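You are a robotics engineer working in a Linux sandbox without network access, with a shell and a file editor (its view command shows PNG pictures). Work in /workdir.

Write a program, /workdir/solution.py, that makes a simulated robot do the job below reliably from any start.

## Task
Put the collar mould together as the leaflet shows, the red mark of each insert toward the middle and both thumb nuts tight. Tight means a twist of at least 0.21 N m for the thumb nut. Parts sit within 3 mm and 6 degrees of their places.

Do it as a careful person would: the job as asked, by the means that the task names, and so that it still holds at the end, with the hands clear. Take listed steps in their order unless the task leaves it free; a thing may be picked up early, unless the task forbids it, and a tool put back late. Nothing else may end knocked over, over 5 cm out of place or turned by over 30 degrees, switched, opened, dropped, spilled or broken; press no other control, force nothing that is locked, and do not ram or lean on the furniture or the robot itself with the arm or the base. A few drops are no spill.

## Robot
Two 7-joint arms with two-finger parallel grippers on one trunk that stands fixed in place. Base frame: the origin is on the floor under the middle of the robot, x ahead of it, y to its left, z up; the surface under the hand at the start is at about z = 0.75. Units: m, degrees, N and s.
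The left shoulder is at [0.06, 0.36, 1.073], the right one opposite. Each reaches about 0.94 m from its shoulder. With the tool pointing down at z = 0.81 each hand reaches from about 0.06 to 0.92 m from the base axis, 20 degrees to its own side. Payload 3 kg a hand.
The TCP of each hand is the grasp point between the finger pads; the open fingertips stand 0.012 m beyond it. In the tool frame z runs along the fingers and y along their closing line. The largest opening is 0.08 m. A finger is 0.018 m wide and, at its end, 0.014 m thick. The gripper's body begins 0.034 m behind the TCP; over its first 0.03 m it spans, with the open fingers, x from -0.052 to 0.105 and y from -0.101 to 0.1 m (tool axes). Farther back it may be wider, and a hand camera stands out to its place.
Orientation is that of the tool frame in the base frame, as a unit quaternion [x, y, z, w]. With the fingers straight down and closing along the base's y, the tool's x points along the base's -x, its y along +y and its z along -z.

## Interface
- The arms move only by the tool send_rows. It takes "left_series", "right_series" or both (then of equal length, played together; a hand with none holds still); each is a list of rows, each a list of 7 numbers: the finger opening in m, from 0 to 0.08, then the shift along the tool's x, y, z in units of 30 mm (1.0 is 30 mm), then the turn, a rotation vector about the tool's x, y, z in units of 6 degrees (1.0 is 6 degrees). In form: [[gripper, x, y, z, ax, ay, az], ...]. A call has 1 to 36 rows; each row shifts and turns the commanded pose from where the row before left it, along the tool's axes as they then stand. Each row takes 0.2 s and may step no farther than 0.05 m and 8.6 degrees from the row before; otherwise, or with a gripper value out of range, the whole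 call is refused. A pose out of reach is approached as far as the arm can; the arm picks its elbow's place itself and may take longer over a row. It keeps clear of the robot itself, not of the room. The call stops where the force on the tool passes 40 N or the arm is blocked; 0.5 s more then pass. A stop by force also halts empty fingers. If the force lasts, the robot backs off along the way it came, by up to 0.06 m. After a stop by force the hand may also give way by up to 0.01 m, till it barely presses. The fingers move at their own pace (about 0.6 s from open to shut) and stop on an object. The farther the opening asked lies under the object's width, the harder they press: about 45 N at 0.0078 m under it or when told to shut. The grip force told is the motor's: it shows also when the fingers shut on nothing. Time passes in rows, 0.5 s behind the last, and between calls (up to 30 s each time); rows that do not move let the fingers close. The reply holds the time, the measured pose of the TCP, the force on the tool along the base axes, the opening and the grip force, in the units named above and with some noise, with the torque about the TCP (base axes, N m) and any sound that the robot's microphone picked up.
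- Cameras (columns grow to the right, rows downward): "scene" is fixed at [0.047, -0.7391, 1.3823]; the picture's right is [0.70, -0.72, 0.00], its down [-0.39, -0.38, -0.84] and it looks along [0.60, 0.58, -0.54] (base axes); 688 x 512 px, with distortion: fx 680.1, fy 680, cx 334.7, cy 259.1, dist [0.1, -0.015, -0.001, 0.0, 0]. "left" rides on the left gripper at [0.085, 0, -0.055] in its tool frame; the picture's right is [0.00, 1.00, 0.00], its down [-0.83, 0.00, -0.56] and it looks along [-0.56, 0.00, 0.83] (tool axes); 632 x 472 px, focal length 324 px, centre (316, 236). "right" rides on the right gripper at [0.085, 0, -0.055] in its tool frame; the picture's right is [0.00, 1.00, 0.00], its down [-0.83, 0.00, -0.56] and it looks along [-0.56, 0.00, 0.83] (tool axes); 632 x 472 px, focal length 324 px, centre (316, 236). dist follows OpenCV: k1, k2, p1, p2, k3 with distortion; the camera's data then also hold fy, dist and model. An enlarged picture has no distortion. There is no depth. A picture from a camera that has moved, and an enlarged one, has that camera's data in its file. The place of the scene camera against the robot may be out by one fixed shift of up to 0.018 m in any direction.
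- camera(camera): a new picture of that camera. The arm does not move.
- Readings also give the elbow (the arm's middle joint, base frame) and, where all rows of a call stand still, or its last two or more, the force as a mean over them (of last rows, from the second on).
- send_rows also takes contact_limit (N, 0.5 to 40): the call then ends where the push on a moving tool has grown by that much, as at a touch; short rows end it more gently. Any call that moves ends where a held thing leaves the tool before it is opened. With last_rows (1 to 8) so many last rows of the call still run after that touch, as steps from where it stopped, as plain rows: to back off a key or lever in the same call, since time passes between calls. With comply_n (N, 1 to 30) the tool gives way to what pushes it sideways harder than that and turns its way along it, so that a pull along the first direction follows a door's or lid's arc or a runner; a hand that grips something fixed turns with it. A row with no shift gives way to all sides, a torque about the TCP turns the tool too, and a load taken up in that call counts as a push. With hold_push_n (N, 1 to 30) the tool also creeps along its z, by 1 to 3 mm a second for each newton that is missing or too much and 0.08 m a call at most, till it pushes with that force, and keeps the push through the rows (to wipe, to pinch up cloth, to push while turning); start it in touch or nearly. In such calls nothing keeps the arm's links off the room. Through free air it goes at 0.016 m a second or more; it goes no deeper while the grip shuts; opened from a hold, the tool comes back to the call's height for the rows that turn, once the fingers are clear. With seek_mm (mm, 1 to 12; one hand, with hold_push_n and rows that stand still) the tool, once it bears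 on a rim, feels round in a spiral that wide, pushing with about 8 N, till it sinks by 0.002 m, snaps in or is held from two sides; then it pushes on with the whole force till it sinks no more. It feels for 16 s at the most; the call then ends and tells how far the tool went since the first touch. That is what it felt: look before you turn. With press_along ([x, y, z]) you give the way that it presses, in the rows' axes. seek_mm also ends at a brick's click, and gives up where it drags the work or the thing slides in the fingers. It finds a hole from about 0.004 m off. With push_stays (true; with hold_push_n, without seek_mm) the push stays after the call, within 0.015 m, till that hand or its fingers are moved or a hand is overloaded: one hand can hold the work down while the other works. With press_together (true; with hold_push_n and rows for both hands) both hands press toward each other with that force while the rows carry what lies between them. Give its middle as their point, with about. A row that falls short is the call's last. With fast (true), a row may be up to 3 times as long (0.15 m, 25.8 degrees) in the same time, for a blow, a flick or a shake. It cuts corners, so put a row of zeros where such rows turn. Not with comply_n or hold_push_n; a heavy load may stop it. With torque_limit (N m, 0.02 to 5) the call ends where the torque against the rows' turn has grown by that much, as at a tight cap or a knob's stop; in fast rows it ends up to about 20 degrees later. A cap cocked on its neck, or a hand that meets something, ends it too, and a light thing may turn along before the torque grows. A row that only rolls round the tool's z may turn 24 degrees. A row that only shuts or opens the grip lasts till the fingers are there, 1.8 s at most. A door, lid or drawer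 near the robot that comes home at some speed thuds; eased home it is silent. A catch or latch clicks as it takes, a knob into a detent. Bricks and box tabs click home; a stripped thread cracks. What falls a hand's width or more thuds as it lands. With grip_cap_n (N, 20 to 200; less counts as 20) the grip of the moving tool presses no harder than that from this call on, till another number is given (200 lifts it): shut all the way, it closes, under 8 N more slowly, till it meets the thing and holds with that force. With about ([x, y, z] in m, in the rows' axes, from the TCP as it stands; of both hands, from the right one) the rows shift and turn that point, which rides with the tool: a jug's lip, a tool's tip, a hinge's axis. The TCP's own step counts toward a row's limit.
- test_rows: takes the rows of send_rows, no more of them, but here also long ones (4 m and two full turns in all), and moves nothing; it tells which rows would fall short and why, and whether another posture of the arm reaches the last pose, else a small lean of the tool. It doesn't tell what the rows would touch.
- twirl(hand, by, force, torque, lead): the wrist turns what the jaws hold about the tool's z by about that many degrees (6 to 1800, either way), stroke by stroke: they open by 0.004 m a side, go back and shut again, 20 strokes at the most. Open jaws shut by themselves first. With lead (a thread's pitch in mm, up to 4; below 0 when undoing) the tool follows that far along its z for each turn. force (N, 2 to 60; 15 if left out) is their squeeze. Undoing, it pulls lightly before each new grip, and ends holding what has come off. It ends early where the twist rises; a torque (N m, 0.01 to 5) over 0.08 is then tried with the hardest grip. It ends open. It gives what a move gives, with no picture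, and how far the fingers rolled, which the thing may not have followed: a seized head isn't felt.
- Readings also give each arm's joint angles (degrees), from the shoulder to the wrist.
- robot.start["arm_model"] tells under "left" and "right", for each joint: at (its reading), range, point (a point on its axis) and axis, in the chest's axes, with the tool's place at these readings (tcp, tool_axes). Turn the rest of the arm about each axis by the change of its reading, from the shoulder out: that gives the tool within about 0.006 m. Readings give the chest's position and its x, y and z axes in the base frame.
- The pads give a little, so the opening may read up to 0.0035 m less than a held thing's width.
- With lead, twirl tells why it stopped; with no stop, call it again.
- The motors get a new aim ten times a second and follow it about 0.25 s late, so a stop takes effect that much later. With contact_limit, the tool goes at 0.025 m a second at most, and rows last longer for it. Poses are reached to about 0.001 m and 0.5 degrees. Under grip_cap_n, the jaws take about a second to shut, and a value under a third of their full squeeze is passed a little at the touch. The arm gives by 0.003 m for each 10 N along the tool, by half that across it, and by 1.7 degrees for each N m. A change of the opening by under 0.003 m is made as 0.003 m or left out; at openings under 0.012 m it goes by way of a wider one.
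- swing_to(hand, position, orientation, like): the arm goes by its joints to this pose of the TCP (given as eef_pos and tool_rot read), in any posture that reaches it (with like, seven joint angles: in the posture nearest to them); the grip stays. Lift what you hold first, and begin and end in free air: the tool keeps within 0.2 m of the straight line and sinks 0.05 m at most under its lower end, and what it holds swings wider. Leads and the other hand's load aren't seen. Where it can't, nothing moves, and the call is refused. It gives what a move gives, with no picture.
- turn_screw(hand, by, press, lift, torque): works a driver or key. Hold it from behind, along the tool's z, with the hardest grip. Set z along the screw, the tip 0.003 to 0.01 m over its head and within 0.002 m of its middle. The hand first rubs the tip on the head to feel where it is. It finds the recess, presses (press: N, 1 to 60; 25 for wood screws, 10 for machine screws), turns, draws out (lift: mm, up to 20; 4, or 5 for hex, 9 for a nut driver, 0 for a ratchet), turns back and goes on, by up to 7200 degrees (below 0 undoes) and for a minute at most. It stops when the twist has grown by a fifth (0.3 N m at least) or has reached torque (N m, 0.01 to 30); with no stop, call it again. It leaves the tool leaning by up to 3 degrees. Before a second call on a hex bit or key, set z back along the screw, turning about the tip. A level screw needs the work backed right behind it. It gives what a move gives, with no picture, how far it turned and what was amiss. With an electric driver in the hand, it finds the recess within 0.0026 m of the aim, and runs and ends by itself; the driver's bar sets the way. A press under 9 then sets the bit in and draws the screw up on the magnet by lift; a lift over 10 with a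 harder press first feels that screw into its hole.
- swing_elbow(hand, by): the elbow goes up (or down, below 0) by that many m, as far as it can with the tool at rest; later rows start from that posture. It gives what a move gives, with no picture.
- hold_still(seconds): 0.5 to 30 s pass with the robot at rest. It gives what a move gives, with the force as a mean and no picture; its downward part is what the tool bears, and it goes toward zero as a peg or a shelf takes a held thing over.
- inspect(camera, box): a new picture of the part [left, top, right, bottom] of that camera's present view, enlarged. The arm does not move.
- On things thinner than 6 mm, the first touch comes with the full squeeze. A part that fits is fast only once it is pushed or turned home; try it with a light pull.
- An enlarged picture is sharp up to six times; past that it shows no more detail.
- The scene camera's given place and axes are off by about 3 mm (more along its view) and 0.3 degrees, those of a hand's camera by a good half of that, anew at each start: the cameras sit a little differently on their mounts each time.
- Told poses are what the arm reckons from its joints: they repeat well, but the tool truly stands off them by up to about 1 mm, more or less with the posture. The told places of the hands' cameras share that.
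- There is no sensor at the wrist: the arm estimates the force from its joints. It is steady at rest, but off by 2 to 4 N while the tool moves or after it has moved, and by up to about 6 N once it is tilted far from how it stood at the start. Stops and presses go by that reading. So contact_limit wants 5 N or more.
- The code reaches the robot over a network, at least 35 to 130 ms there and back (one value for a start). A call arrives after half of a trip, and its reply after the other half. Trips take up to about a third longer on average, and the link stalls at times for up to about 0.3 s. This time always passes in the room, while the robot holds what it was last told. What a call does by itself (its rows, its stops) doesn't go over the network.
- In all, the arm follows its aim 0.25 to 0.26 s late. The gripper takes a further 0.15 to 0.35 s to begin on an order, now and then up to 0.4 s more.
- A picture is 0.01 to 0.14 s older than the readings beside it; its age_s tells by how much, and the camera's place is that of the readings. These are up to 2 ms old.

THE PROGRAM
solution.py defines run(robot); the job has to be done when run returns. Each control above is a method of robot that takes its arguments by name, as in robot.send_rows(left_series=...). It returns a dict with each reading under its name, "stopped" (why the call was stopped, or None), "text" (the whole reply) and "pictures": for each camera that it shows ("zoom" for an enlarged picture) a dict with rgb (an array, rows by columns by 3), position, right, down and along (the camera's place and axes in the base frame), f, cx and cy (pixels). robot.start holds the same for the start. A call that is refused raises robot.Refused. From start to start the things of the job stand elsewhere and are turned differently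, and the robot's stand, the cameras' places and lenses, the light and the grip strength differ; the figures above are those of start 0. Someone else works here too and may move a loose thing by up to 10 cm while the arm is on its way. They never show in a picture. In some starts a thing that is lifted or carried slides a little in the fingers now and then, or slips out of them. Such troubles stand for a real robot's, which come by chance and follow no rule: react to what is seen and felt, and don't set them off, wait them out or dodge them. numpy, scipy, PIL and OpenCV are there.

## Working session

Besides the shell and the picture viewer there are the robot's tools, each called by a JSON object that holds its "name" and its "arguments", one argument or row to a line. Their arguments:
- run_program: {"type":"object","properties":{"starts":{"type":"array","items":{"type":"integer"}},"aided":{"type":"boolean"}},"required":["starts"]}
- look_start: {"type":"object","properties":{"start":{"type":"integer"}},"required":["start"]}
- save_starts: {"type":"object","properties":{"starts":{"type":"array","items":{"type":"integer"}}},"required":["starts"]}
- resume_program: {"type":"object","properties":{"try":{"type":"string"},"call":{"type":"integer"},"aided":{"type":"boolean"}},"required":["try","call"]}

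Start 0 reads:
time: 0.0
left_eef_pos: [0.6027, 0.1165, 1.0654]
left_tool_rot: [0.001, 1.0, 0.001, 0.0]
left_ft_force: [0.0, 0.0, 0.0]
left_torque: [0.0, 0.0, 0.0]
left_opening: 0.0799
left_grasp_force: 0.1
left_joint angles: [19.7, 8.3, 4.7, 108.7, -0.8, 63.0, 24.7]
left_elbow: [0.178, 0.3108, 1.3739]
right_eef_pos: [0.5319, -0.4247, 1.017]
right_tool_rot: [0.0, 1.0, 0.0, 0.0]
right_ft_force: [0.0, 0.0, 0.0]
right_torque: [0.0, 0.0, 0.0]
right_opening: 0.0799
right_grasp_force: 0.1
right_joint angles: [-8.3, -8.3, 0.5, 136.7, 0.1, 51.6, -7.8]
right_elbow: [0.096, -0.3639, 1.3978]
chest position: [-0.0001, -0.0002, 1.0729]
chest axes: [[1.0, -0.0002, 0.0], [0.0002, 1.0, 0.0], [0.0, 0.0, 1.0]]
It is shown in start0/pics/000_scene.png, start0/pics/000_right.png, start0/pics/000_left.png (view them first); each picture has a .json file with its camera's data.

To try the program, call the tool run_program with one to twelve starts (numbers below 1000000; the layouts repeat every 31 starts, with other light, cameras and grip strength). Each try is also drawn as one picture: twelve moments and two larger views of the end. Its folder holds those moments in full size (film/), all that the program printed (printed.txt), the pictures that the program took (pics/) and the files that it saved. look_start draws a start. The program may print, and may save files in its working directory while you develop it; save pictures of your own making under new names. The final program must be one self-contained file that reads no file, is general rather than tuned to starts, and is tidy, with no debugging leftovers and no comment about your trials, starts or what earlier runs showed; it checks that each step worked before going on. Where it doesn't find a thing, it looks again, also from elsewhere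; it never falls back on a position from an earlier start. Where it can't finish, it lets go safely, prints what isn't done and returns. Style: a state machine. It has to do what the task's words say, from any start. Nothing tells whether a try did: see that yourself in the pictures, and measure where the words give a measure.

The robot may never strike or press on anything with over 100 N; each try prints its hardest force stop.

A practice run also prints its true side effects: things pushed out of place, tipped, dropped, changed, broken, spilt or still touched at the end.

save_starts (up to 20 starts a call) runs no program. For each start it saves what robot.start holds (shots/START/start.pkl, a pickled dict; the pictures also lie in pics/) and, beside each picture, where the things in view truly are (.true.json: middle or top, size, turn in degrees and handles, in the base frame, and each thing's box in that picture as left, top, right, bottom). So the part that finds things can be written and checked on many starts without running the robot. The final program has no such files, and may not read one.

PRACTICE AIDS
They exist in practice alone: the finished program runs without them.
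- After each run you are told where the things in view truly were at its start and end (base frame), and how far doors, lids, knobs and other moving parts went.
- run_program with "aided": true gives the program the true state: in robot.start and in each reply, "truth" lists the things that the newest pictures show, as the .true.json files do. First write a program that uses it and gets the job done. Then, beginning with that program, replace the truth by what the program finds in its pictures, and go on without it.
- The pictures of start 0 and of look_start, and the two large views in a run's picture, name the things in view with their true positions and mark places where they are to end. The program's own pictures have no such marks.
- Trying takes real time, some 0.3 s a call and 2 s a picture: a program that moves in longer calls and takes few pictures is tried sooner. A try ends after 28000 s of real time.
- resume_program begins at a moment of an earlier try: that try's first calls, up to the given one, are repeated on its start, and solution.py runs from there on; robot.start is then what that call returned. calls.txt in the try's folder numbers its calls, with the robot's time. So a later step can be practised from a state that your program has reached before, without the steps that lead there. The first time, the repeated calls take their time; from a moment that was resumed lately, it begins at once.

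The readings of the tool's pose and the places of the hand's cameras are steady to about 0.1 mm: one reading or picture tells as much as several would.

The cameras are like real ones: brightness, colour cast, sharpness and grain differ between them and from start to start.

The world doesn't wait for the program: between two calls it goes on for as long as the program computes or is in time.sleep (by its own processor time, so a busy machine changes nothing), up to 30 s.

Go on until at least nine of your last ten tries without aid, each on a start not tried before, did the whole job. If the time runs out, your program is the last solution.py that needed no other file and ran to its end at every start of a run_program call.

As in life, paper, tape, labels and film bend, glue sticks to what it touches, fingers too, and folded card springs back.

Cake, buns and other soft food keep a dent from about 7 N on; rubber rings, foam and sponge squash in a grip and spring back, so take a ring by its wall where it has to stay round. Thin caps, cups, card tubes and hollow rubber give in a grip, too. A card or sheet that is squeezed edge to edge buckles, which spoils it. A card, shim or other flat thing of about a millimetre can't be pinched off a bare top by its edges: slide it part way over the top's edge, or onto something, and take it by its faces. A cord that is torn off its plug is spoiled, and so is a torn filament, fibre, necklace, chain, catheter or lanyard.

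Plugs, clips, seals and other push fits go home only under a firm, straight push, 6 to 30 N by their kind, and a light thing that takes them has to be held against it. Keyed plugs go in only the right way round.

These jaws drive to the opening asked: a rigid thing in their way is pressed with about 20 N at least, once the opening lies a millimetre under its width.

```bash
cd /workdir; ls -laR . | head -50; cat start0/pics/*.json; nproc; python3 -c "import cv2, scipy, numpy; print(cv2.__version__, scipy.__version__, numpy.__version__)"
```

```text
.:
total 16
drwxr-xr-x  4 agent agent 4096 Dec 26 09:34 .
drwxr-xr-x 22 root  root  4096 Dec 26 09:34 ..
drwxr-xr-x  2 agent agent 4096 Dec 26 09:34 pics
drwxr-xr-x  3 agent agent 4096 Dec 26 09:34 start0

./pics:
total 8
drwxr-xr-x 2 agent agent 4096 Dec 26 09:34 .
drwxr-xr-x 4 agent agent 4096 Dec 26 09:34 ..

./start0:
total 12
drwxr-xr-x 3 agent agent 4096 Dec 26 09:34 .
drwxr-xr-x 4 agent agent 4096 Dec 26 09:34 ..
drwxr-xr-x 2 agent agent 4096 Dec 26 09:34 pics

./start0/pics:
total 1200
drwxr-xr-x 2 agent agent   4096 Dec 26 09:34 .
drwxr-xr-x 3 agent agent   4096 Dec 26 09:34 ..
-rw-r--r-- 1 agent agent    196 Jan  1  1970 000_left.json
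-rw-r--r-- 1 agent agent 382664 Jan  1  1970 000_left.png
-rw-r--r-- 1 agent agent    197 Jan  1  1970 000_right.json
-rw-r--r-- 1 agent agent 347695 Jan  1  1970 000_right.png
-rw-r--r-- 1 agent agent    267 Jan  1  1970 000_scene.json
-rw-r--r-- 1 agent agent 471053 Jan  1  1970 000_scene.png
{"position": [0.5183, 0.1173, 1.1204], "right": [-0.0004, 1.0, 0.0008], "down": [0.8269, -0.0001, 0.5624], "along": [0.5624, 0.0009, -0.8269], "f": 323.7, "cx": 316.0, "cy": 236.0, "age_s": 0.024}{"position": [0.4467, -0.4247, 1.0717], "right": [-0.0011, 1.0, -0.0004], "down": [0.8262, 0.0012, 0.5632], "along": [0.5632, 0.0003, -0.8263], "f": 323.7, "cx": 316.0, "cy": 236.0, "age_s": 0.034}{"position": [0.047, -0.7391, 1.3823], "right": [0.6961, -0.7179, 0.0], "down": [-0.3898, -0.378, -0.8397], "along": [0.6029, 0.5846, -0.543], "f": 680.1, "cx": 334.7, "cy": 259.1, "fy": 680.0, "dist": [0.1, -0.015, -0.001, 0.0, 0], "model": "radial", "age_s": 0.049}2
4.12.0 1.16.1 2.3.5
```

View /workdir/start0/pics/000_scene.png

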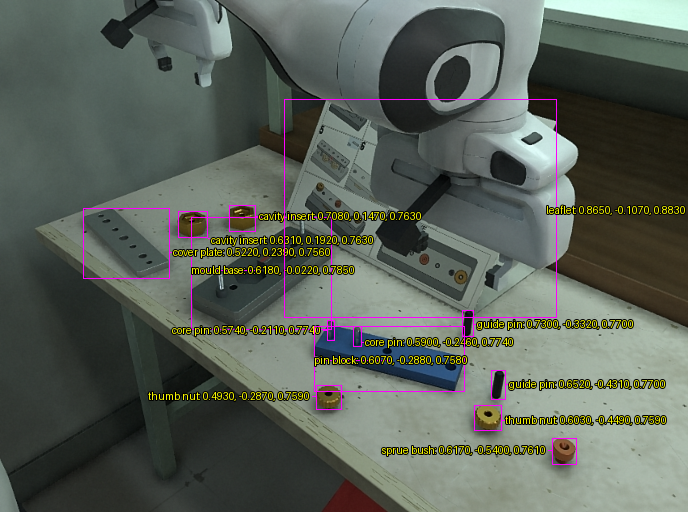

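View /workdir/start0/pics/000_left.png

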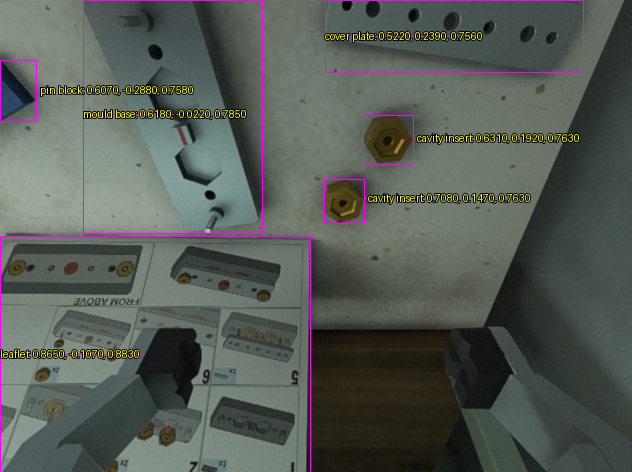

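View /workdir/start0/pics/000_right.png

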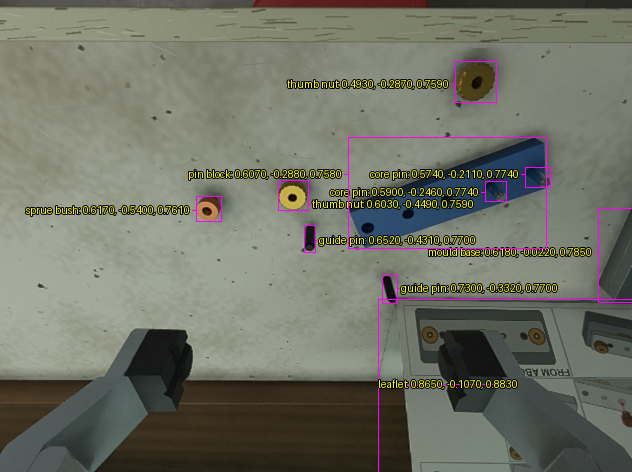

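{"name": "save_starts", "arguments": {
  "starts": [0,1,2,3,4,5,6,7,8,9,10,11,12,13,14,15,16,17,18,19]
}}

```text
shots/0: start.pkl, pics/000_scene.true.json, pics/000_right.true.json, pics/000_left.true.json
shots/1: start.pkl, pics/000_scene.true.json, pics/000_right.true.json, pics/000_left.true.json
shots/2: start.pkl, pics/000_scene.true.json, pics/000_right.true.json, pics/000_left.true.json
shots/3: start.pkl, pics/000_scene.true.json, pics/000_right.true.json, pics/000_left.true.json
shots/4: start.pkl, pics/000_scene.true.json, pics/000_right.true.json, pics/000_left.true.json
shots/5: start.pkl, pics/000_scene.true.json, pics/000_right.true.json, pics/000_left.true.json
shots/6: start.pkl, pics/000_scene.true.json, pics/000_right.true.json, pics/000_left.true.json
shots/7: start.pkl, pics/000_scene.true.json, pics/000_right.true.json, pics/000_left.true.json
shots/8: start.pkl, pics/000_scene.true.json, pics/000_right.true.json, pics/000_left.true.json
shots/9: start.pkl, pics/000_scene.true.json, pics/000_right.true.json, pics/000_left.true.json
shots/10: start.pkl, pics/000_scene.true.json, pics/000_right.true.json, pics/000_left.true.json
shots/11: start.pkl, pics/000_scene.true.json, pics/000_right.true.json, pics/000_left.true.json
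shots/12: start.pkl, pics/000_scene.true.json, pics/000_right.true.json, pics/000_left.true.json
shots/13: start.pkl, pics/000_scene.true.json, pics/000_right.true.json, pics/000_left.true.json
shots/14: start.pkl, pics/000_scene.true.json, pics/000_right.true.json, pics/000_left.true.json
shots/15: start.pkl, pics/000_scene.true.json, pics/000_right.true.json, pics/000_left.true.json
shots/16: start.pkl, pics/000_scene.true.json, pics/000_right.true.json, pics/000_left.true.json
shots/17: start.pkl, pics/000_scene.true.json, pics/000_right.true.json, pics/000_left.true.json
shots/18: start.pkl, pics/000_scene.true.json, pics/000_right.true.json, pics/000_left.true.json
shots/19: start.pkl, pics/000_scene.true.json, pics/000_right.true.json, pics/000_left.true.json
```

```bash
cd /workdir; ls shots/0 shots/0/pics; cat shots/0/pics/000_scene.true.json; echo; python3 -c "
import pickle
s=pickle.load(open('shots/0/start.pkl','rb'))
for k,v in s.items():
    if k=='pictures':
        for c,p in v.items(): print(c,{a:(b if a!='rgb' else b.shape) for a,b in p.items()})
    else: print(k,':',v)
"
```

```text
shots/0:
pics
start.pkl

shots/0/pics:
000_left.json
000_left.png
000_left.true.json
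000_right.json
000_right.png
000_right.true.json
000_scene.json
000_scene.png
000_scene.true.json
{"time_s": 0.0, "things": [{"name": "mould base", "centre": [0.618, -0.022, 0.785], "size": [0.24, 0.096, 0.07], "yaw": -171.0, "tilt": 0, "foot_top_z": [0.75, 0.82], "box": [191, 217, 331, 329]}, {"name": "cavity insert", "centre": [0.708, 0.147, 0.763], "size": [0.051, 0.044, 0.026], "yaw": -9.0, "tilt": 0, "foot_top_z": [0.75, 0.776], "box": [229, 205, 255, 231]}, {"name": "core pin", "centre": [0.574, -0.211, 0.774], "size": [0.009, 0.009, 0.041], "yaw": -67.0, "tilt": 0, "foot_top_z": [0.754, 0.795], "box": [327, 320, 334, 340]}, {"name": "guide pin", "centre": [0.652, -0.431, 0.77], "size": [0.012, 0.012, 0.041], "yaw": 163.0, "tilt": 0, "foot_top_z": [0.75, 0.791], "box": [491, 370, 505, 399]}, {"name": "cavity insert", "centre": [0.631, 0.192, 0.763], "size": [0.051, 0.044, 0.026], "yaw": 97.0, "tilt": 0, "foot_top_z": [0.75, 0.776], "box": [178, 211, 207, 237]}, {"name": "core pin", "centre": [0.59, -0.246, 0.774], "size": [0.009, 0.009, 0.041], "yaw": -67.0, "tilt": 0, "foot_top_z": [0.754, 0.795], "box": [353, 326, 361, 346]}, {"name": "guide pin", "centre": [0.73, -0.332, 0.77], "size": [0.012, 0.012, 0.041], "yaw": 75.0, "tilt": 0, "foot_top_z": [0.75, 0.791], "box": [462, 310, 473, 336]}, {"name": "cover plate", "centre": [0.522, 0.239, 0.756], "size": [0.23, 0.056, 0.012], "yaw": -98.0, "tilt": 0, "foot_top_z": [0.75, 0.762], "box": [83, 208, 169, 278]}, {"name": "sprue bush", "centre": [0.617, -0.54, 0.761], "size": [0.024, 0.024, 0.023], "yaw": -39.0, "tilt": 0, "foot_top_z": [0.75, 0.773], "box": [552, 438, 576, 464]}, {"name": "thumb nut", "centre": [0.493, -0.287, 0.759], "size": [0.031, 0.031, 0.018], "yaw": 87.0, "tilt": 0, "foot_top_z": [0.75, 0.768],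 "box": [316, 385, 341, 409]}, {"name": "thumb nut", "centre": [0.603, -0.449, 0.759], "size": [0.031, 0.031, 0.018], "yaw": -137.0, "tilt": 0, "foot_top_z": [0.75, 0.768], "box": [474, 405, 501, 430]}, {"name": "pin block", "centre": [0.607, -0.288, 0.758], "size": [0.196, 0.052, 0.017], "yaw": -67.0, "tilt": 0, "foot_top_z": [0.75, 0.767], "box": [314, 326, 464, 391]}, {"name": "leaflet", "centre": [0.865, -0.107, 0.883], "size": [0.42, 0.193, 0.265], "yaw": -91.0, "tilt": 0, "foot_top_z": [0.75, 1.015], "box": [284, 99, 556, 317]}]}
stopped : None
text : time: 0.0
left_eef_pos: [0.6027, 0.1165, 1.0654]
left_tool_rot: [0.001, 1.0, 0.001, 0.0]
left_ft_force: [0.0, 0.0, 0.0]
left_torque: [0.0, 0.0, 0.0]
left_opening: 0.0799
left_grasp_force: 0.1
left_joint angles: [19.7, 8.3, 4.7, 108.7, -0.8, 63.0, 24.7]
left_elbow: [0.178, 0.3108, 1.3739]
right_eef_pos: [0.5319, -0.4247, 1.017]
right_tool_rot: [0.0, 1.0, 0.0, 0.0]
right_ft_force: [0.0, 0.0, 0.0]
right_torque: [0.0, 0.0, 0.0]
right_opening: 0.0799
right_grasp_force: 0.1
right_joint angles: [-8.3, -8.3, 0.5, 136.7, 0.1, 51.6, -7.8]
right_elbow: [0.096, -0.3639, 1.3978]
chest position: [-0.0001, -0.0002, 1.0729]
chest axes: [[1.0, -0.0002, 0.0], [0.0002, 1.0, 0.0], [0.0, 0.0, 1.0]]
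time : 0.0
left_eef_pos : [0.6027, 0.1165, 1.0654]
left_tool_rot : [0.001, 1.0, 0.001, 0.0]
left_ft_force : [0.0, 0.0, 0.0]
left_torque : [0.0, 0.0, 0.0]
left_opening : 0.0799
left_grasp_force : 0.1
left_joint angles : [19.7, 8.3, 4.7, 108.7, -0.8, 63.0, 24.7]
left_elbow : [0.178, 0.3108, 1.3739]
right_eef_pos : [0.5319, -0.4247, 1.017]
right_tool_rot : [0.0, 1.0, 0.0, 0.0]
right_ft_force : [0.0, 0.0, 0.0]
right_torque : [0.0, 0.0, 0.0]
right_opening : 0.0799
right_grasp_force : 0.1
right_joint angles : [-8.3, -8.3, 0.5, 136.7, 0.1, 51.6, -7.8]
right_elbow : [0.096, -0.3639, 1.3978]
chest position : [-0.0001, -0.0002, 1.0729]
chest axes : [[1.0, -0.0002, 0.0], [0.0002, 1.0, 0.0], [0.0, 0.0, 1.0]]
scene {'position': array([ 0.047 , -0.7391,  1.3823]), 'right': array([ 0.6961, -0.7179,  0.    ]), 'down': array([-0.3898, -0.378 , -0.8397]), 'along': array([ 0.6029,  0.5846, -0.543 ]), 'f': 680.1, 'cx': 334.7, 'cy': 259.1, 'fy': 680.0, 'dist': array([ 0.1  , -0.015, -0.001,  0.   ,  0.   ]), 'model': 'radial', 'age_s': 0.049, 'rgb': (512, 688, 3)}
right {'position': array([ 0.4467, -0.4247,  1.0717]), 'right': array([-1.1e-03,  1.0e+00, -4.0e-04]), 'down': array([0.8262, 0.0012, 0.5632]), 'along': array([ 5.632e-01,  3.000e-04, -8.263e-01]), 'f': 323.7, 'cx': 316.0, 'cy': 236.0, 'age_s': 0.034, 'rgb': (472, 632, 3)}
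left {'position': array([0.5183, 0.1173, 1.1204]), 'right': array([-4.e-04,  1.e+00,  8.e-04]), 'down': array([ 8.269e-01, -1.000e-04,  5.624e-01]), 'along': array([ 0.5624,  0.0009, -0.8269]), 'f': 323.7, 'cx': 316.0, 'cy': 236.0, 'age_s': 0.024, 'rgb': (472, 632, 3)}
arm_model : {'left': {'at': [19.67, 8.35, 4.71, 108.74, -0.83, 62.96, 24.66], 'range': [[-164.0, 164.0], [-99.0, 99.0], [-164.0, 164.0], [6.0, 174.0], [-164.0, 164.0], [-33.0, 179.0], [-209.0, 119.0]], 'point': [[0.06, 0.36, 0.0], [0.06, 0.36, 0.0], [0.1032, 0.3446, 0.3127], [0.1775, 0.3108, 0.3007], [0.5228, 0.1533, 0.1995], [0.5228, 0.1533, 0.1995], [0.6028, 0.1167, 0.0925]], 'axis': [[0.0, 0.0, -1.0], [0.3366, 0.9417, 0.0], [-0.1367, 0.0489, -0.9894], [0.412, 0.9111, -0.0119], [-0.8092, 0.3719, 0.4549], [0.418, 0.9085, 0.0009], [-0.0001, -0.001, 1.0]], 'slides': [False, False, False, False, False, False, False], 'tcp': [0.6028, 0.1168, -0.0075], 'tool_axes': [[-1.0, 0.0009, -0.0001], [0.0009, 1.0, 0.001], [0.0001, 0.001, -1.0]]}, 'right': {'at': [-8.32, -8.3, 0.54, 136.67, 0.1, 51.58, -7.85], 'range': [[-164.0, 164.0], [-99.0, 99.0], [-164.0, 164.0], [6.0, 174.0], [-164.0, 164.0], [-33.0, 179.0], [-209.0, 119.0]], 'point': [[0.06, -0.36, 0.0], [0.06, -0.36, 0.0], [0.0149, -0.3534, 0.3127], [0.0957, -0.3644, 0.3246], [0.4447, -0.4124, 0.1509], [0.4447, -0.4124, 0.1509], [0.532, -0.4244, 0.044]], 'axis': [[0.0, 0.0, 1.0], [0.1447, 0.9895, 0.0], [-0.1429, 0.0209, 0.9895], [0.1355, 0.9908, -0.0014], [0.7767, -0.1071, -0.6208], [0.1366, 0.9906, 0.0001], [0.0008, -0.0001, -1.0]], 'slides': [False, False, False, False, False, False, False], 'tcp': [0.5321, -0.4245, -0.056], 'tool_axes': [[-1.0, 0.0001, -0.0008], [0.0001, 1.0, -0.0001], [0.0008, -0.0001, -1.0]]}}
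```

{"name": "save_starts", "arguments": {
  "starts": [20,21,22,23,24,25,26,27,28,29,30]
}}

```text
shots/20: start.pkl, pics/000_scene.true.json, pics/000_right.true.json, pics/000_left.true.json
shots/21: start.pkl, pics/000_scene.true.json, pics/000_right.true.json, pics/000_left.true.json
shots/22: start.pkl, pics/000_scene.true.json, pics/000_right.true.json, pics/000_left.true.json
shots/23: start.pkl, pics/000_scene.true.json, pics/000_right.true.json, pics/000_left.true.json
shots/24: start.pkl, pics/000_scene.true.json, pics/000_right.true.json, pics/000_left.true.json
shots/25: start.pkl, pics/000_scene.true.json, pics/000_right.true.json, pics/000_left.true.json
shots/26: start.pkl, pics/000_scene.true.json, pics/000_right.true.json, pics/000_left.true.json
shots/27: start.pkl, pics/000_scene.true.json, pics/000_right.true.json, pics/000_left.true.json
shots/28: start.pkl, pics/000_scene.true.json, pics/000_right.true.json, pics/000_left.true.json
shots/29: start.pkl, pics/000_scene.true.json, pics/000_right.true.json, pics/000_left.true.json
shots/30: start.pkl, pics/000_scene.true.json, pics/000_right.true.json, pics/000_left.true.json
```

```bash
cd /workdir; mkdir -p dev; cat > dev/sheet.py <<'E'
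import pickle, numpy as np, cv2, sys
for cam in ['scene','left','right']:
  for g in range(4):
    ims=[]
    for s in range(g*8,g*8+8):
        if s>30: ims.append(np.zeros_like(ims[-1])); continue
        st=pickle.load(open(f'shots/{s}/start.pkl','rb'))
        im=cv2.resize(st['pictures'][cam]['rgb'],(500,375),interpolation=cv2.INTER_AREA)[:,:,::-1].copy()
        cv2.putText(im,str(s),(5,25),0,0.9,(0,255,255),2)
        ims.append(im)
    cv2.imwrite(f'dev/sheet_{cam}{g}.png',np.vstack([np.hstack(ims[:4]),np.hstack(ims[4:])]))
E
python3 dev/sheet.py
python3 - <<'E'
import json,pickle
for s in range(31):
    th={}
    for c in ['scene','left','right']:
        for t in json.load(open(f'/workdir/shots/{s}/pics/000_{c}.true.json'))['things']:
            th[(t['name'],tuple(t['centre']))]=t
    st=pickle.load(open(f'/workdir/shots/{s}/start.pkl','rb'))
    print('---',s,len(th),st['left_eef_pos'],st['right_eef_pos'],st['pictures']['scene']['position'], st['pictures']['left']['f'], st['pictures']['left']['rgb'].shape)
    print('  ',' | '.join(f"{t['name']} {t['centre'][0]:.2f},{t['centre'][1]:.2f} {t['yaw']:.0f}" for k,t in sorted(th.items())))
E
```

```text
--- 0 13 [0.6027, 0.1165, 1.0654] [0.5319, -0.4247, 1.017] [ 0.047  -0.7391  1.3823] 323.7 (472, 632, 3)
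   cavity insert 0.63,0.19 97 | cavity insert 0.71,0.15 -9 | core pin 0.57,-0.21 -67 | core pin 0.59,-0.25 -67 | cover plate 0.52,0.24 -98 | guide pin 0.65,-0.43 163 | guide pin 0.73,-0.33 75 | leaflet 0.86,-0.11 -91 | mould base 0.62,-0.02 -171 | pin block 0.61,-0.29 -67 | sprue bush 0.62,-0.54 -39 | thumb nut 0.49,-0.29 87 | thumb nut 0.60,-0.45 -137
--- 1 12 [0.4064, 0.0591, 1.0987] [0.4283, -0.3598, 1.0883] [ 0.3399 -0.6278  1.5142] 323.7 (472, 632, 3)
   cavity insert 0.89,0.18 28 | cavity insert 0.91,0.30 92 | core pin 0.72,-0.27 -88 | core pin 0.73,-0.31 -88 | cover plate 0.70,0.23 -111 | guide pin 0.67,-0.25 82 | guide pin 0.86,-0.29 148 | mould base 0.76,-0.13 -24 | pin block 0.73,-0.36 -88 | sprue bush 0.81,-0.27 1 | thumb nut 0.65,-0.33 162 | thumb nut 0.86,-0.39 17
--- 2 13 [0.6493, 0.1716, 1.0504] [0.628, -0.3001, 1.0926] [ 0.1987 -0.6597  1.4376] 323.7 (472, 632, 3)
   cavity insert 0.56,0.06 -110 | cavity insert 0.84,0.26 34 | core pin 0.74,-0.23 -91 | core pin 0.74,-0.19 -91 | cover plate 0.58,0.24 -97 | guide pin 0.54,0.00 -120 | guide pin 0.67,-0.33 153 | leaflet 0.90,-0.05 -91 | mould base 0.69,-0.03 -82 | pin block 0.74,-0.28 -91 | sprue bush 0.56,-0.16 164 | thumb nut 0.61,-0.34 -155 | thumb nut 0.66,-0.43 -117
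--- 3 12 [0.5138, 0.0958, 1.0427] [0.4353, -0.2993, 1.0786] [ 0.3233 -0.7127  1.3412] 323.7 (472, 632, 3)
   cavity insert 0.56,-0.08 -19 | cavity insert 0.70,0.13 -121 | core pin 0.69,-0.31 -90 | core pin 0.69,-0.27 -90 | cover plate 0.77,0.29 26 | guide pin 0.74,-0.41 92 | guide pin 0.83,-0.37 14 | mould base 0.67,-0.08 -90 | pin block 0.69,-0.36 -90 | sprue bush 0.76,-0.18 80 | thumb nut 0.54,-0.38 -35 | thumb nut 0.60,-0.24 -23
--- 4 12 [0.5351, 0.2123, 1.0044] [0.5254, -0.319, 1.0276] [ 0.3311 -0.8122  1.0864] 323.7 (472, 632, 3)
   cavity insert 0.56,0.45 66 | cavity insert 0.63,0.33 50 | core pin 0.69,-0.25 -102 | core pin 0.70,-0.21 -102 | cover plate 0.60,0.22 -16 | guide pin 0.61,-0.22 -16 | guide pin 0.63,-0.14 114 | mould base 0.60,0.01 -35 | pin block 0.68,-0.29 -102 | sprue bush 0.72,-0.15 31 | thumb nut 0.53,-0.14 -57 | thumb nut 0.58,-0.36 129
--- 5 13 [0.5799, 0.0176, 1.0287] [0.5148, -0.4712, 1.0205] [ 0.1213 -0.0545  2.1675] 323.7 (472, 632, 3)
   cavity insert 0.67,0.14 -167 | cavity insert 0.80,0.24 -16 | core pin 0.63,-0.20 -85 | core pin 0.63,-0.23 -85 | cover plate 0.52,0.24 -105 | guide pin 0.56,-0.36 161 | guide pin 0.79,-0.40 153 | leaflet 0.85,-0.03 -84 | mould base 0.59,-0.03 101 | pin block 0.63,-0.28 -85 | sprue bush 0.48,-0.45 160 | thumb nut 0.51,-0.33 137 | thumb nut 0.74,-0.32 -92
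--- 6 12 [0.5787, 0.1082, 1.0592] [0.5285, -0.3463, 1.0618] [ 0.2239 -0.9108  2.2588] 323.7 (472, 632, 3)
   cavity insert 0.61,-0.01 177 | cavity insert 0.71,0.28 118 | core pin 0.74,-0.16 -79 | core pin 0.75,-0.20 -79 | cover plate 0.61,0.20 -93 | guide pin 0.79,-0.38 -113 | guide pin 0.80,-0.27 45 | mould base 0.74,0.00 -90 | pin block 0.76,-0.24 -79 | sprue bush 0.66,-0.41 58 | thumb nut 0.61,-0.07 15 | thumb nut 0.64,-0.35 -103
--- 7 12 [0.5124, 0.2121, 1.026] [0.5211, -0.2906, 1.0911] [0.3724 0.3448 1.7554] 323.7 (472, 632, 3)
   cavity insert 0.66,0.28 77 | cavity insert 0.75,0.27 -12 | core pin 0.63,-0.15 -88 | core pin 0.63,-0.18 -88 | cover plate 0.57,0.31 91 | guide pin 0.54,-0.24 -99 | guide pin 0.77,0.10 -17 | mould base 0.66,0.05 -80 | pin block 0.63,-0.23 -88 | sprue bush 0.54,-0.02 146 | thumb nut 0.72,-0.33 -146 | thumb nut 0.79,-0.21 165
--- 8 12 [0.6593, 0.2255, 1.0176] [0.5088, -0.2341, 0.9992] [ 0.4549 -0.44    1.5795] 323.7 (472, 632, 3)
   cavity insert 0.75,0.15 174 | cavity insert 0.82,0.37 -131 | core pin 0.82,-0.24 -84 | core pin 0.82,-0.28 -84 | cover plate 0.65,0.24 -94 | guide pin 0.65,-0.31 -71 | guide pin 0.75,-0.32 62 | mould base 0.74,-0.02 -163 | pin block 0.83,-0.33 -84 | sprue bush 0.81,-0.17 30 | thumb nut 0.68,-0.23 -18 | thumb nut 0.75,-0.17 23
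--- 9 12 [0.5129, 0.2331, 1.0351] [0.541, -0.1529, 1.08] [ 0.1041 -1.169   1.8041] 323.7 (472, 632, 3)
   cavity insert 0.68,0.31 -6 | cavity insert 0.71,0.44 -87 | core pin 0.68,-0.11 -94 | core pin 0.68,-0.07 -94 | cover plate 0.56,0.40 -90 | guide pin 0.54,-0.07 -148 | guide pin 0.75,-0.22 77 | mould base 0.71,0.09 -70 | pin block 0.67,-0.15 -94 | sprue bush 0.78,-0.18 133 | thumb nut 0.57,0.16 100 | thumb nut 0.59,-0.11 5
--- 10 11 [0.5983, 0.2487, 1.0015] [0.4405, -0.2839, 1.0503] [ 0.3815 -0.5149  1.6192] 323.7 (472, 632, 3)
   cavity insert 0.83,0.32 -14 | cavity insert 0.95,0.41 99 | core pin 0.81,-0.14 -85 | core pin 0.81,-0.17 -85 | cover plate 0.65,0.27 88 | guide pin 0.75,-0.35 -150 | guide pin 0.83,-0.09 -63 | mould base 0.80,0.06 -84 | sprue bush 0.64,-0.26 -168 | thumb nut 0.66,-0.18 85 | thumb nut 0.66,0.06 128
--- 11 12 [0.5232, 0.2864, 1.012] [0.523, -0.2473, 0.9978] [ 0.4684 -0.5439  1.6991] 323.7 (472, 632, 3)
   cavity insert 0.78,0.48 15 | cavity insert 0.84,0.24 49 | core pin 0.67,-0.16 -51 | core pin 0.70,-0.19 -51 | cover plate 0.68,0.41 -94 | guide pin 0.65,0.05 -26 | guide pin 0.84,-0.14 -77 | mould base 0.81,0.06 -74 | pin block 0.73,-0.22 -51 | sprue bush 0.65,0.01 -83 | thumb nut 0.84,-0.41 120 | thumb nut 0.87,-0.32 122
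--- 12 12 [0.4706, 0.2848, 1.0898] [0.6623, -0.1909, 1.0731] [ 0.2228 -0.5294  1.4268] 323.7 (472, 632, 3)
   cavity insert 0.74,0.30 155 | cavity insert 0.76,0.38 178 | core pin 0.67,-0.01 -82 | core pin 0.68,-0.05 -82 | cover plate 0.57,0.45 -96 | guide pin 0.53,-0.14 67 | guide pin 0.56,0.05 -89 | mould base 0.66,0.17 168 | pin block 0.68,-0.10 -82 | sprue bush 0.80,-0.15 13 | thumb nut 0.58,-0.27 -144 | thumb nut 0.64,0.04 -160
--- 13 13 [0.6058, 0.1633, 1.0991] [0.6028, -0.3487, 1.0277] [ 0.0253 -0.5872  1.2041] 323.7 (472, 632, 3)
   cavity insert 0.76,0.30 2 | cavity insert 0.79,0.39 22 | core pin 0.68,-0.15 -72 | core pin 0.69,-0.19 -72 | cover plate 0.63,0.20 -94 | guide pin 0.70,-0.40 -90 | guide pin 0.76,-0.37 5 | leaflet 0.94,0.08 -91 | mould base 0.76,0.07 -95 | pin block 0.70,-0.23 -72 | sprue bush 0.80,-0.10 -79 | thumb nut 0.59,-0.17 45 | thumb nut 0.64,-0.02 64
--- 14 13 [0.661, 0.1763, 1.0722] [0.5129, -0.4482, 1.0353] [ 0.309  -0.8974  1.1243] 323.7 (472, 632, 3)
   cavity insert 0.74,0.17 -32 | cavity insert 0.80,0.30 28 | core pin 0.64,-0.23 -116 | core pin 0.65,-0.19 -116 | cover plate 0.57,0.21 -84 | guide pin 0.75,-0.32 5 | guide pin 0.80,-0.28 -150 | leaflet 0.90,-0.03 -93 | mould base 0.65,-0.04 -13 | pin block 0.62,-0.27 -116 | sprue bush 0.69,-0.40 -164 | thumb nut 0.61,-0.43 129 | thumb nut 0.77,-0.45 -150
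--- 15 13 [0.5048, 0.1687, 1.0551] [0.6394, -0.2665, 1.0875] [ 0.288  -0.6518  1.3774] 323.7 (472, 632, 3)
   cavity insert 0.69,0.33 91 | cavity insert 0.69,0.14 -96 | core pin 0.49,-0.10 -76 | core pin 0.50,-0.14 -76 | cover plate 0.57,0.25 -95 | guide pin 0.69,-0.14 3 | guide pin 0.72,-0.07 113 | leaflet 0.85,0.05 -93 | mould base 0.60,0.03 6 | pin block 0.51,-0.18 -76 | sprue bush 0.66,-0.06 -136 | thumb nut 0.64,-0.26 170 | thumb nut 0.73,-0.23 106
--- 16 12 [0.5402, 0.2141, 1.0039] [0.5578, -0.2803, 1.0728] [ 0.5128 -0.6698  1.3849] 323.7 (472, 632, 3)
   cavity insert 0.83,0.21 145 | cavity insert 0.88,0.45 85 | core pin 0.80,-0.21 -113 | core pin 0.82,-0.17 -113 | cover plate 0.67,0.30 114 | guide pin 0.63,-0.12 126 | guide pin 0.68,-0.16 22 | mould base 0.76,0.02 158 | pin block 0.78,-0.25 -113 | sprue bush 0.69,-0.11 143 | thumb nut 0.66,-0.29 15 | thumb nut 0.79,-0.12 5
--- 17 13 [0.5384, 0.135, 1.0441] [0.5022, -0.22, 1.0075] [0.4104 0.1515 1.7706] 323.7 (472, 632, 3)
   cavity insert 0.69,0.37 -96 | cavity insert 0.82,0.34 52 | core pin 0.61,-0.15 -114 | core pin 0.63,-0.12 -114 | cover plate 0.56,0.27 -94 | guide pin 0.68,-0.27 64 | guide pin 0.88,-0.17 101 | leaflet 0.91,0.07 -90 | mould base 0.71,0.05 81 | pin block 0.60,-0.19 -114 | sprue bush 0.70,-0.40 -161 | thumb nut 0.55,0.00 -9 | thumb nut 0.84,-0.21 25
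--- 18 13 [0.537, 0.2207, 1.0013] [0.5823, -0.303, 1.0918] [ 0.3862 -0.7847  1.2787] 323.7 (472, 632, 3)
   cavity insert 0.70,0.43 -72 | cavity insert 0.74,0.32 -72 | core pin 0.69,-0.14 -88 | core pin 0.69,-0.18 -88 | cover plate 0.57,0.32 -102 | guide pin 0.59,-0.09 -17 | guide pin 0.84,-0.27 113 | leaflet 0.90,0.05 -86 | mould base 0.64,0.06 50 | pin block 0.70,-0.23 -88 | sprue bush 0.65,-0.37 13 | thumb nut 0.54,-0.11 -94 | thumb nut 0.61,-0.21 32
--- 19 12 [0.4069, 0.0492, 1.1025] [0.5069, -0.3529, 1.0614] [0.4153 0.0513 1.8292] 323.7 (472, 632, 3)
   cavity insert 0.79,0.22 -26 | cavity insert 0.80,0.11 -102 | core pin 0.73,-0.26 -90 | core pin 0.73,-0.22 -90 | cover plate 0.66,0.29 -115 | guide pin 0.63,-0.41 -109 | guide pin 0.68,-0.30 -24 | mould base 0.69,-0.04 -152 | pin block 0.73,-0.31 -90 | sprue bush 0.83,-0.24 -100 | thumb nut 0.58,-0.19 -102 | thumb nut 0.86,-0.38 140
--- 20 13 [0.6269, 0.1238, 1.0482] [0.5614, -0.3619, 1.0917] [-0.0261 -0.7134  1.2367] 323.7 (472, 632, 3)
   cavity insert 0.52,-0.06 20 | cavity insert 0.73,0.24 -33 | core pin 0.54,-0.25 -87 | core pin 0.54,-0.29 -87 | cover plate 0.56,0.21 -122 | guide pin 0.53,-0.18 -51 | guide pin 0.61,-0.27 156 | leaflet 0.83,-0.04 -84 | mould base 0.63,-0.05 -99 | pin block 0.55,-0.34 -87 | sprue bush 0.66,-0.47 -97 | thumb nut 0.47,-0.13 -39 | thumb nut 0.48,-0.38 -172
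--- 21 12 [0.5899, 0.2623, 1.1046] [0.4681, -0.2477, 1.0934] [0.1761 0.5988 1.3774] 323.7 (472, 632, 3)
   cavity insert 0.66,0.19 -93 | cavity insert 0.73,0.37 -75 | core pin 0.75,-0.13 -90 | core pin 0.75,-0.09 -90 | cover plate 0.58,0.27 92 | guide pin 0.70,-0.23 -44 | guide pin 0.88,-0.20 59 | mould base 0.74,0.17 -92 | pin block 0.75,-0.17 -90 | sprue bush 0.60,-0.01 -144 | thumb nut 0.63,-0.28 50 | thumb nut 0.64,-0.34 -54
--- 22 12 [0.5925, 0.2809, 1.0599] [0.6175, -0.1976, 1.0288] [ 0.3076 -0.7006  1.0797] 323.7 (472, 632, 3)
   cavity insert 0.67,0.13 24 | cavity insert 0.84,0.35 1 | core pin 0.79,-0.11 -90 | core pin 0.79,-0.07 -90 | cover plate 0.65,0.31 -95 | guide pin 0.66,0.01 39 | guide pin 0.85,-0.22 -71 | mould base 0.80,0.14 -78 | pin block 0.79,-0.16 -90 | sprue bush 0.72,-0.30 -174 | thumb nut 0.68,-0.04 122 | thumb nut 0.72,-0.25 -62
--- 23 13 [0.5099, 0.1396, 1.0766] [0.5622, -0.2602, 1.0549] [ 0.0799 -0.7004  1.0893] 323.7 (472, 632, 3)
   cavity insert 0.68,0.27 53 | cavity insert 0.81,0.38 142 | core pin 0.57,-0.12 -72 | core pin 0.58,-0.15 -72 | cover plate 0.54,0.34 -78 | guide pin 0.49,-0.22 76 | guide pin 0.70,0.07 119 | leaflet 0.86,0.11 -90 | mould base 0.56,0.07 118 | pin block 0.60,-0.20 -72 | sprue bush 0.78,-0.23 -89 | thumb nut 0.58,-0.35 168 | thumb nut 0.69,0.14 10
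--- 24 12 [0.5839, 0.105, 1.0614] [0.4393, -0.3666, 1.032] [ 0.3721 -0.58    1.6564] 323.7 (472, 632, 3)
   cavity insert 0.79,0.03 -113 | cavity insert 0.83,0.21 40 | core pin 0.72,-0.30 -94 | core pin 0.72,-0.26 -94 | cover plate 0.68,0.23 108 | guide pin 0.72,-0.47 74 | guide pin 0.79,-0.51 -98 | mould base 0.67,-0.14 179 | pin block 0.71,-0.35 -94 | sprue bush 0.65,-0.34 6 | thumb nut 0.63,-0.40 -58 | thumb nut 0.64,-0.28 118
--- 25 12 [0.4983, 0.3012, 1.0839] [0.5894, -0.2049, 1.091] [0.4035 0.0066 1.7236] 323.7 (472, 632, 3)
   cavity insert 0.72,0.43 -179 | cavity insert 0.73,0.31 155 | core pin 0.62,-0.03 -91 | core pin 0.62,0.01 -91 | cover plate 0.64,0.38 86 | guide pin 0.68,-0.05 110 | guide pin 0.70,-0.14 66 | mould base 0.73,0.10 83 | pin block 0.62,-0.07 -91 | sprue bush 0.75,-0.06 -35 | thumb nut 0.53,-0.12 -56 | thumb nut 0.56,0.14 -50
--- 26 13 [0.4051, 0.0665, 1.0804] [0.5269, -0.373, 0.9994] [-0.0093 -1.0229  1.5894] 323.7 (472, 632, 3)
   cavity insert 0.41,-0.02 -5 | cavity insert 0.49,0.33 45 | core pin 0.49,-0.28 -89 | core pin 0.49,-0.24 -89 | cover plate 0.35,0.27 -87 | guide pin 0.33,-0.24 24 | guide pin 0.56,-0.20 5 | leaflet 0.71,0.03 -89 | mould base 0.52,-0.03 -95 | pin block 0.49,-0.33 -89 | sprue bush 0.43,-0.16 34 | thumb nut 0.36,-0.18 -148 | thumb nut 0.57,-0.36 -157
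--- 27 13 [0.544, 0.2662, 1.018] [0.5528, -0.2584, 1.0094] [ 0.2332 -0.0849  1.7742] 323.7 (472, 632, 3)
   cavity insert 0.74,0.26 87 | cavity insert 0.76,0.37 -51 | core pin 0.72,-0.02 -77 | core pin 0.72,-0.06 -77 | cover plate 0.57,0.32 87 | guide pin 0.64,-0.18 134 | guide pin 0.65,-0.01 -64 | leaflet 0.91,0.12 -90 | mould base 0.65,0.11 163 | pin block 0.73,-0.10 -77 | sprue bush 0.53,-0.04 69 | thumb nut 0.57,-0.12 -102 | thumb nut 0.80,-0.25 -46
--- 28 12 [0.5196, 0.2125, 0.9999] [0.4583, -0.275, 1.0712] [ 0.212  -0.8509  1.7332] 323.7 (472, 632, 3)
   cavity insert 0.58,-0.04 155 | cavity insert 0.78,0.32 -78 | core pin 0.65,-0.24 -94 | core pin 0.66,-0.20 -94 | cover plate 0.53,0.17 93 | guide pin 0.72,-0.15 80 | guide pin 0.82,-0.27 -2 | mould base 0.69,0.04 -94 | pin block 0.65,-0.29 -94 | sprue bush 0.84,-0.35 -121 | thumb nut 0.57,-0.17 -94 | thumb nut 0.64,-0.14 164
--- 29 12 [0.5251, 0.173, 1.023] [0.5801, -0.3311, 1.022] [ 0.1313 -0.6503  1.0932] 323.7 (472, 632, 3)
   cavity insert 0.69,0.22 174 | cavity insert 0.70,0.11 -11 | core pin 0.80,-0.23 -90 | core pin 0.80,-0.19 -90 | cover plate 0.70,0.35 -166 | guide pin 0.57,-0.15 -168 | guide pin 0.69,-0.20 -131 | mould base 0.70,-0.01 -1 | pin block 0.80,-0.27 -90 | sprue bush 0.61,-0.21 -6 | thumb nut 0.72,-0.12 -1 | thumb nut 0.78,-0.13 66
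--- 30 13 [0.481, 0.0632, 0.9972] [0.46, -0.3206, 1.0312] [ 0.0316 -0.7122  1.1145] 323.7 (472, 632, 3)
   cavity insert 0.62,0.17 -70 | cavity insert 0.86,0.26 28 | core pin 0.64,-0.31 -108 | core pin 0.66,-0.28 -108 | cover plate 0.53,0.24 -82 | guide pin 0.56,-0.21 53 | guide pin 0.77,-0.33 89 | leaflet 0.84,-0.03 -94 | mould base 0.56,-0.05 -77 | pin block 0.63,-0.36 -108 | sprue bush 0.52,-0.38 91 | thumb nut 0.52,-0.33 125 | thumb nut 0.68,-0.02 -19
```

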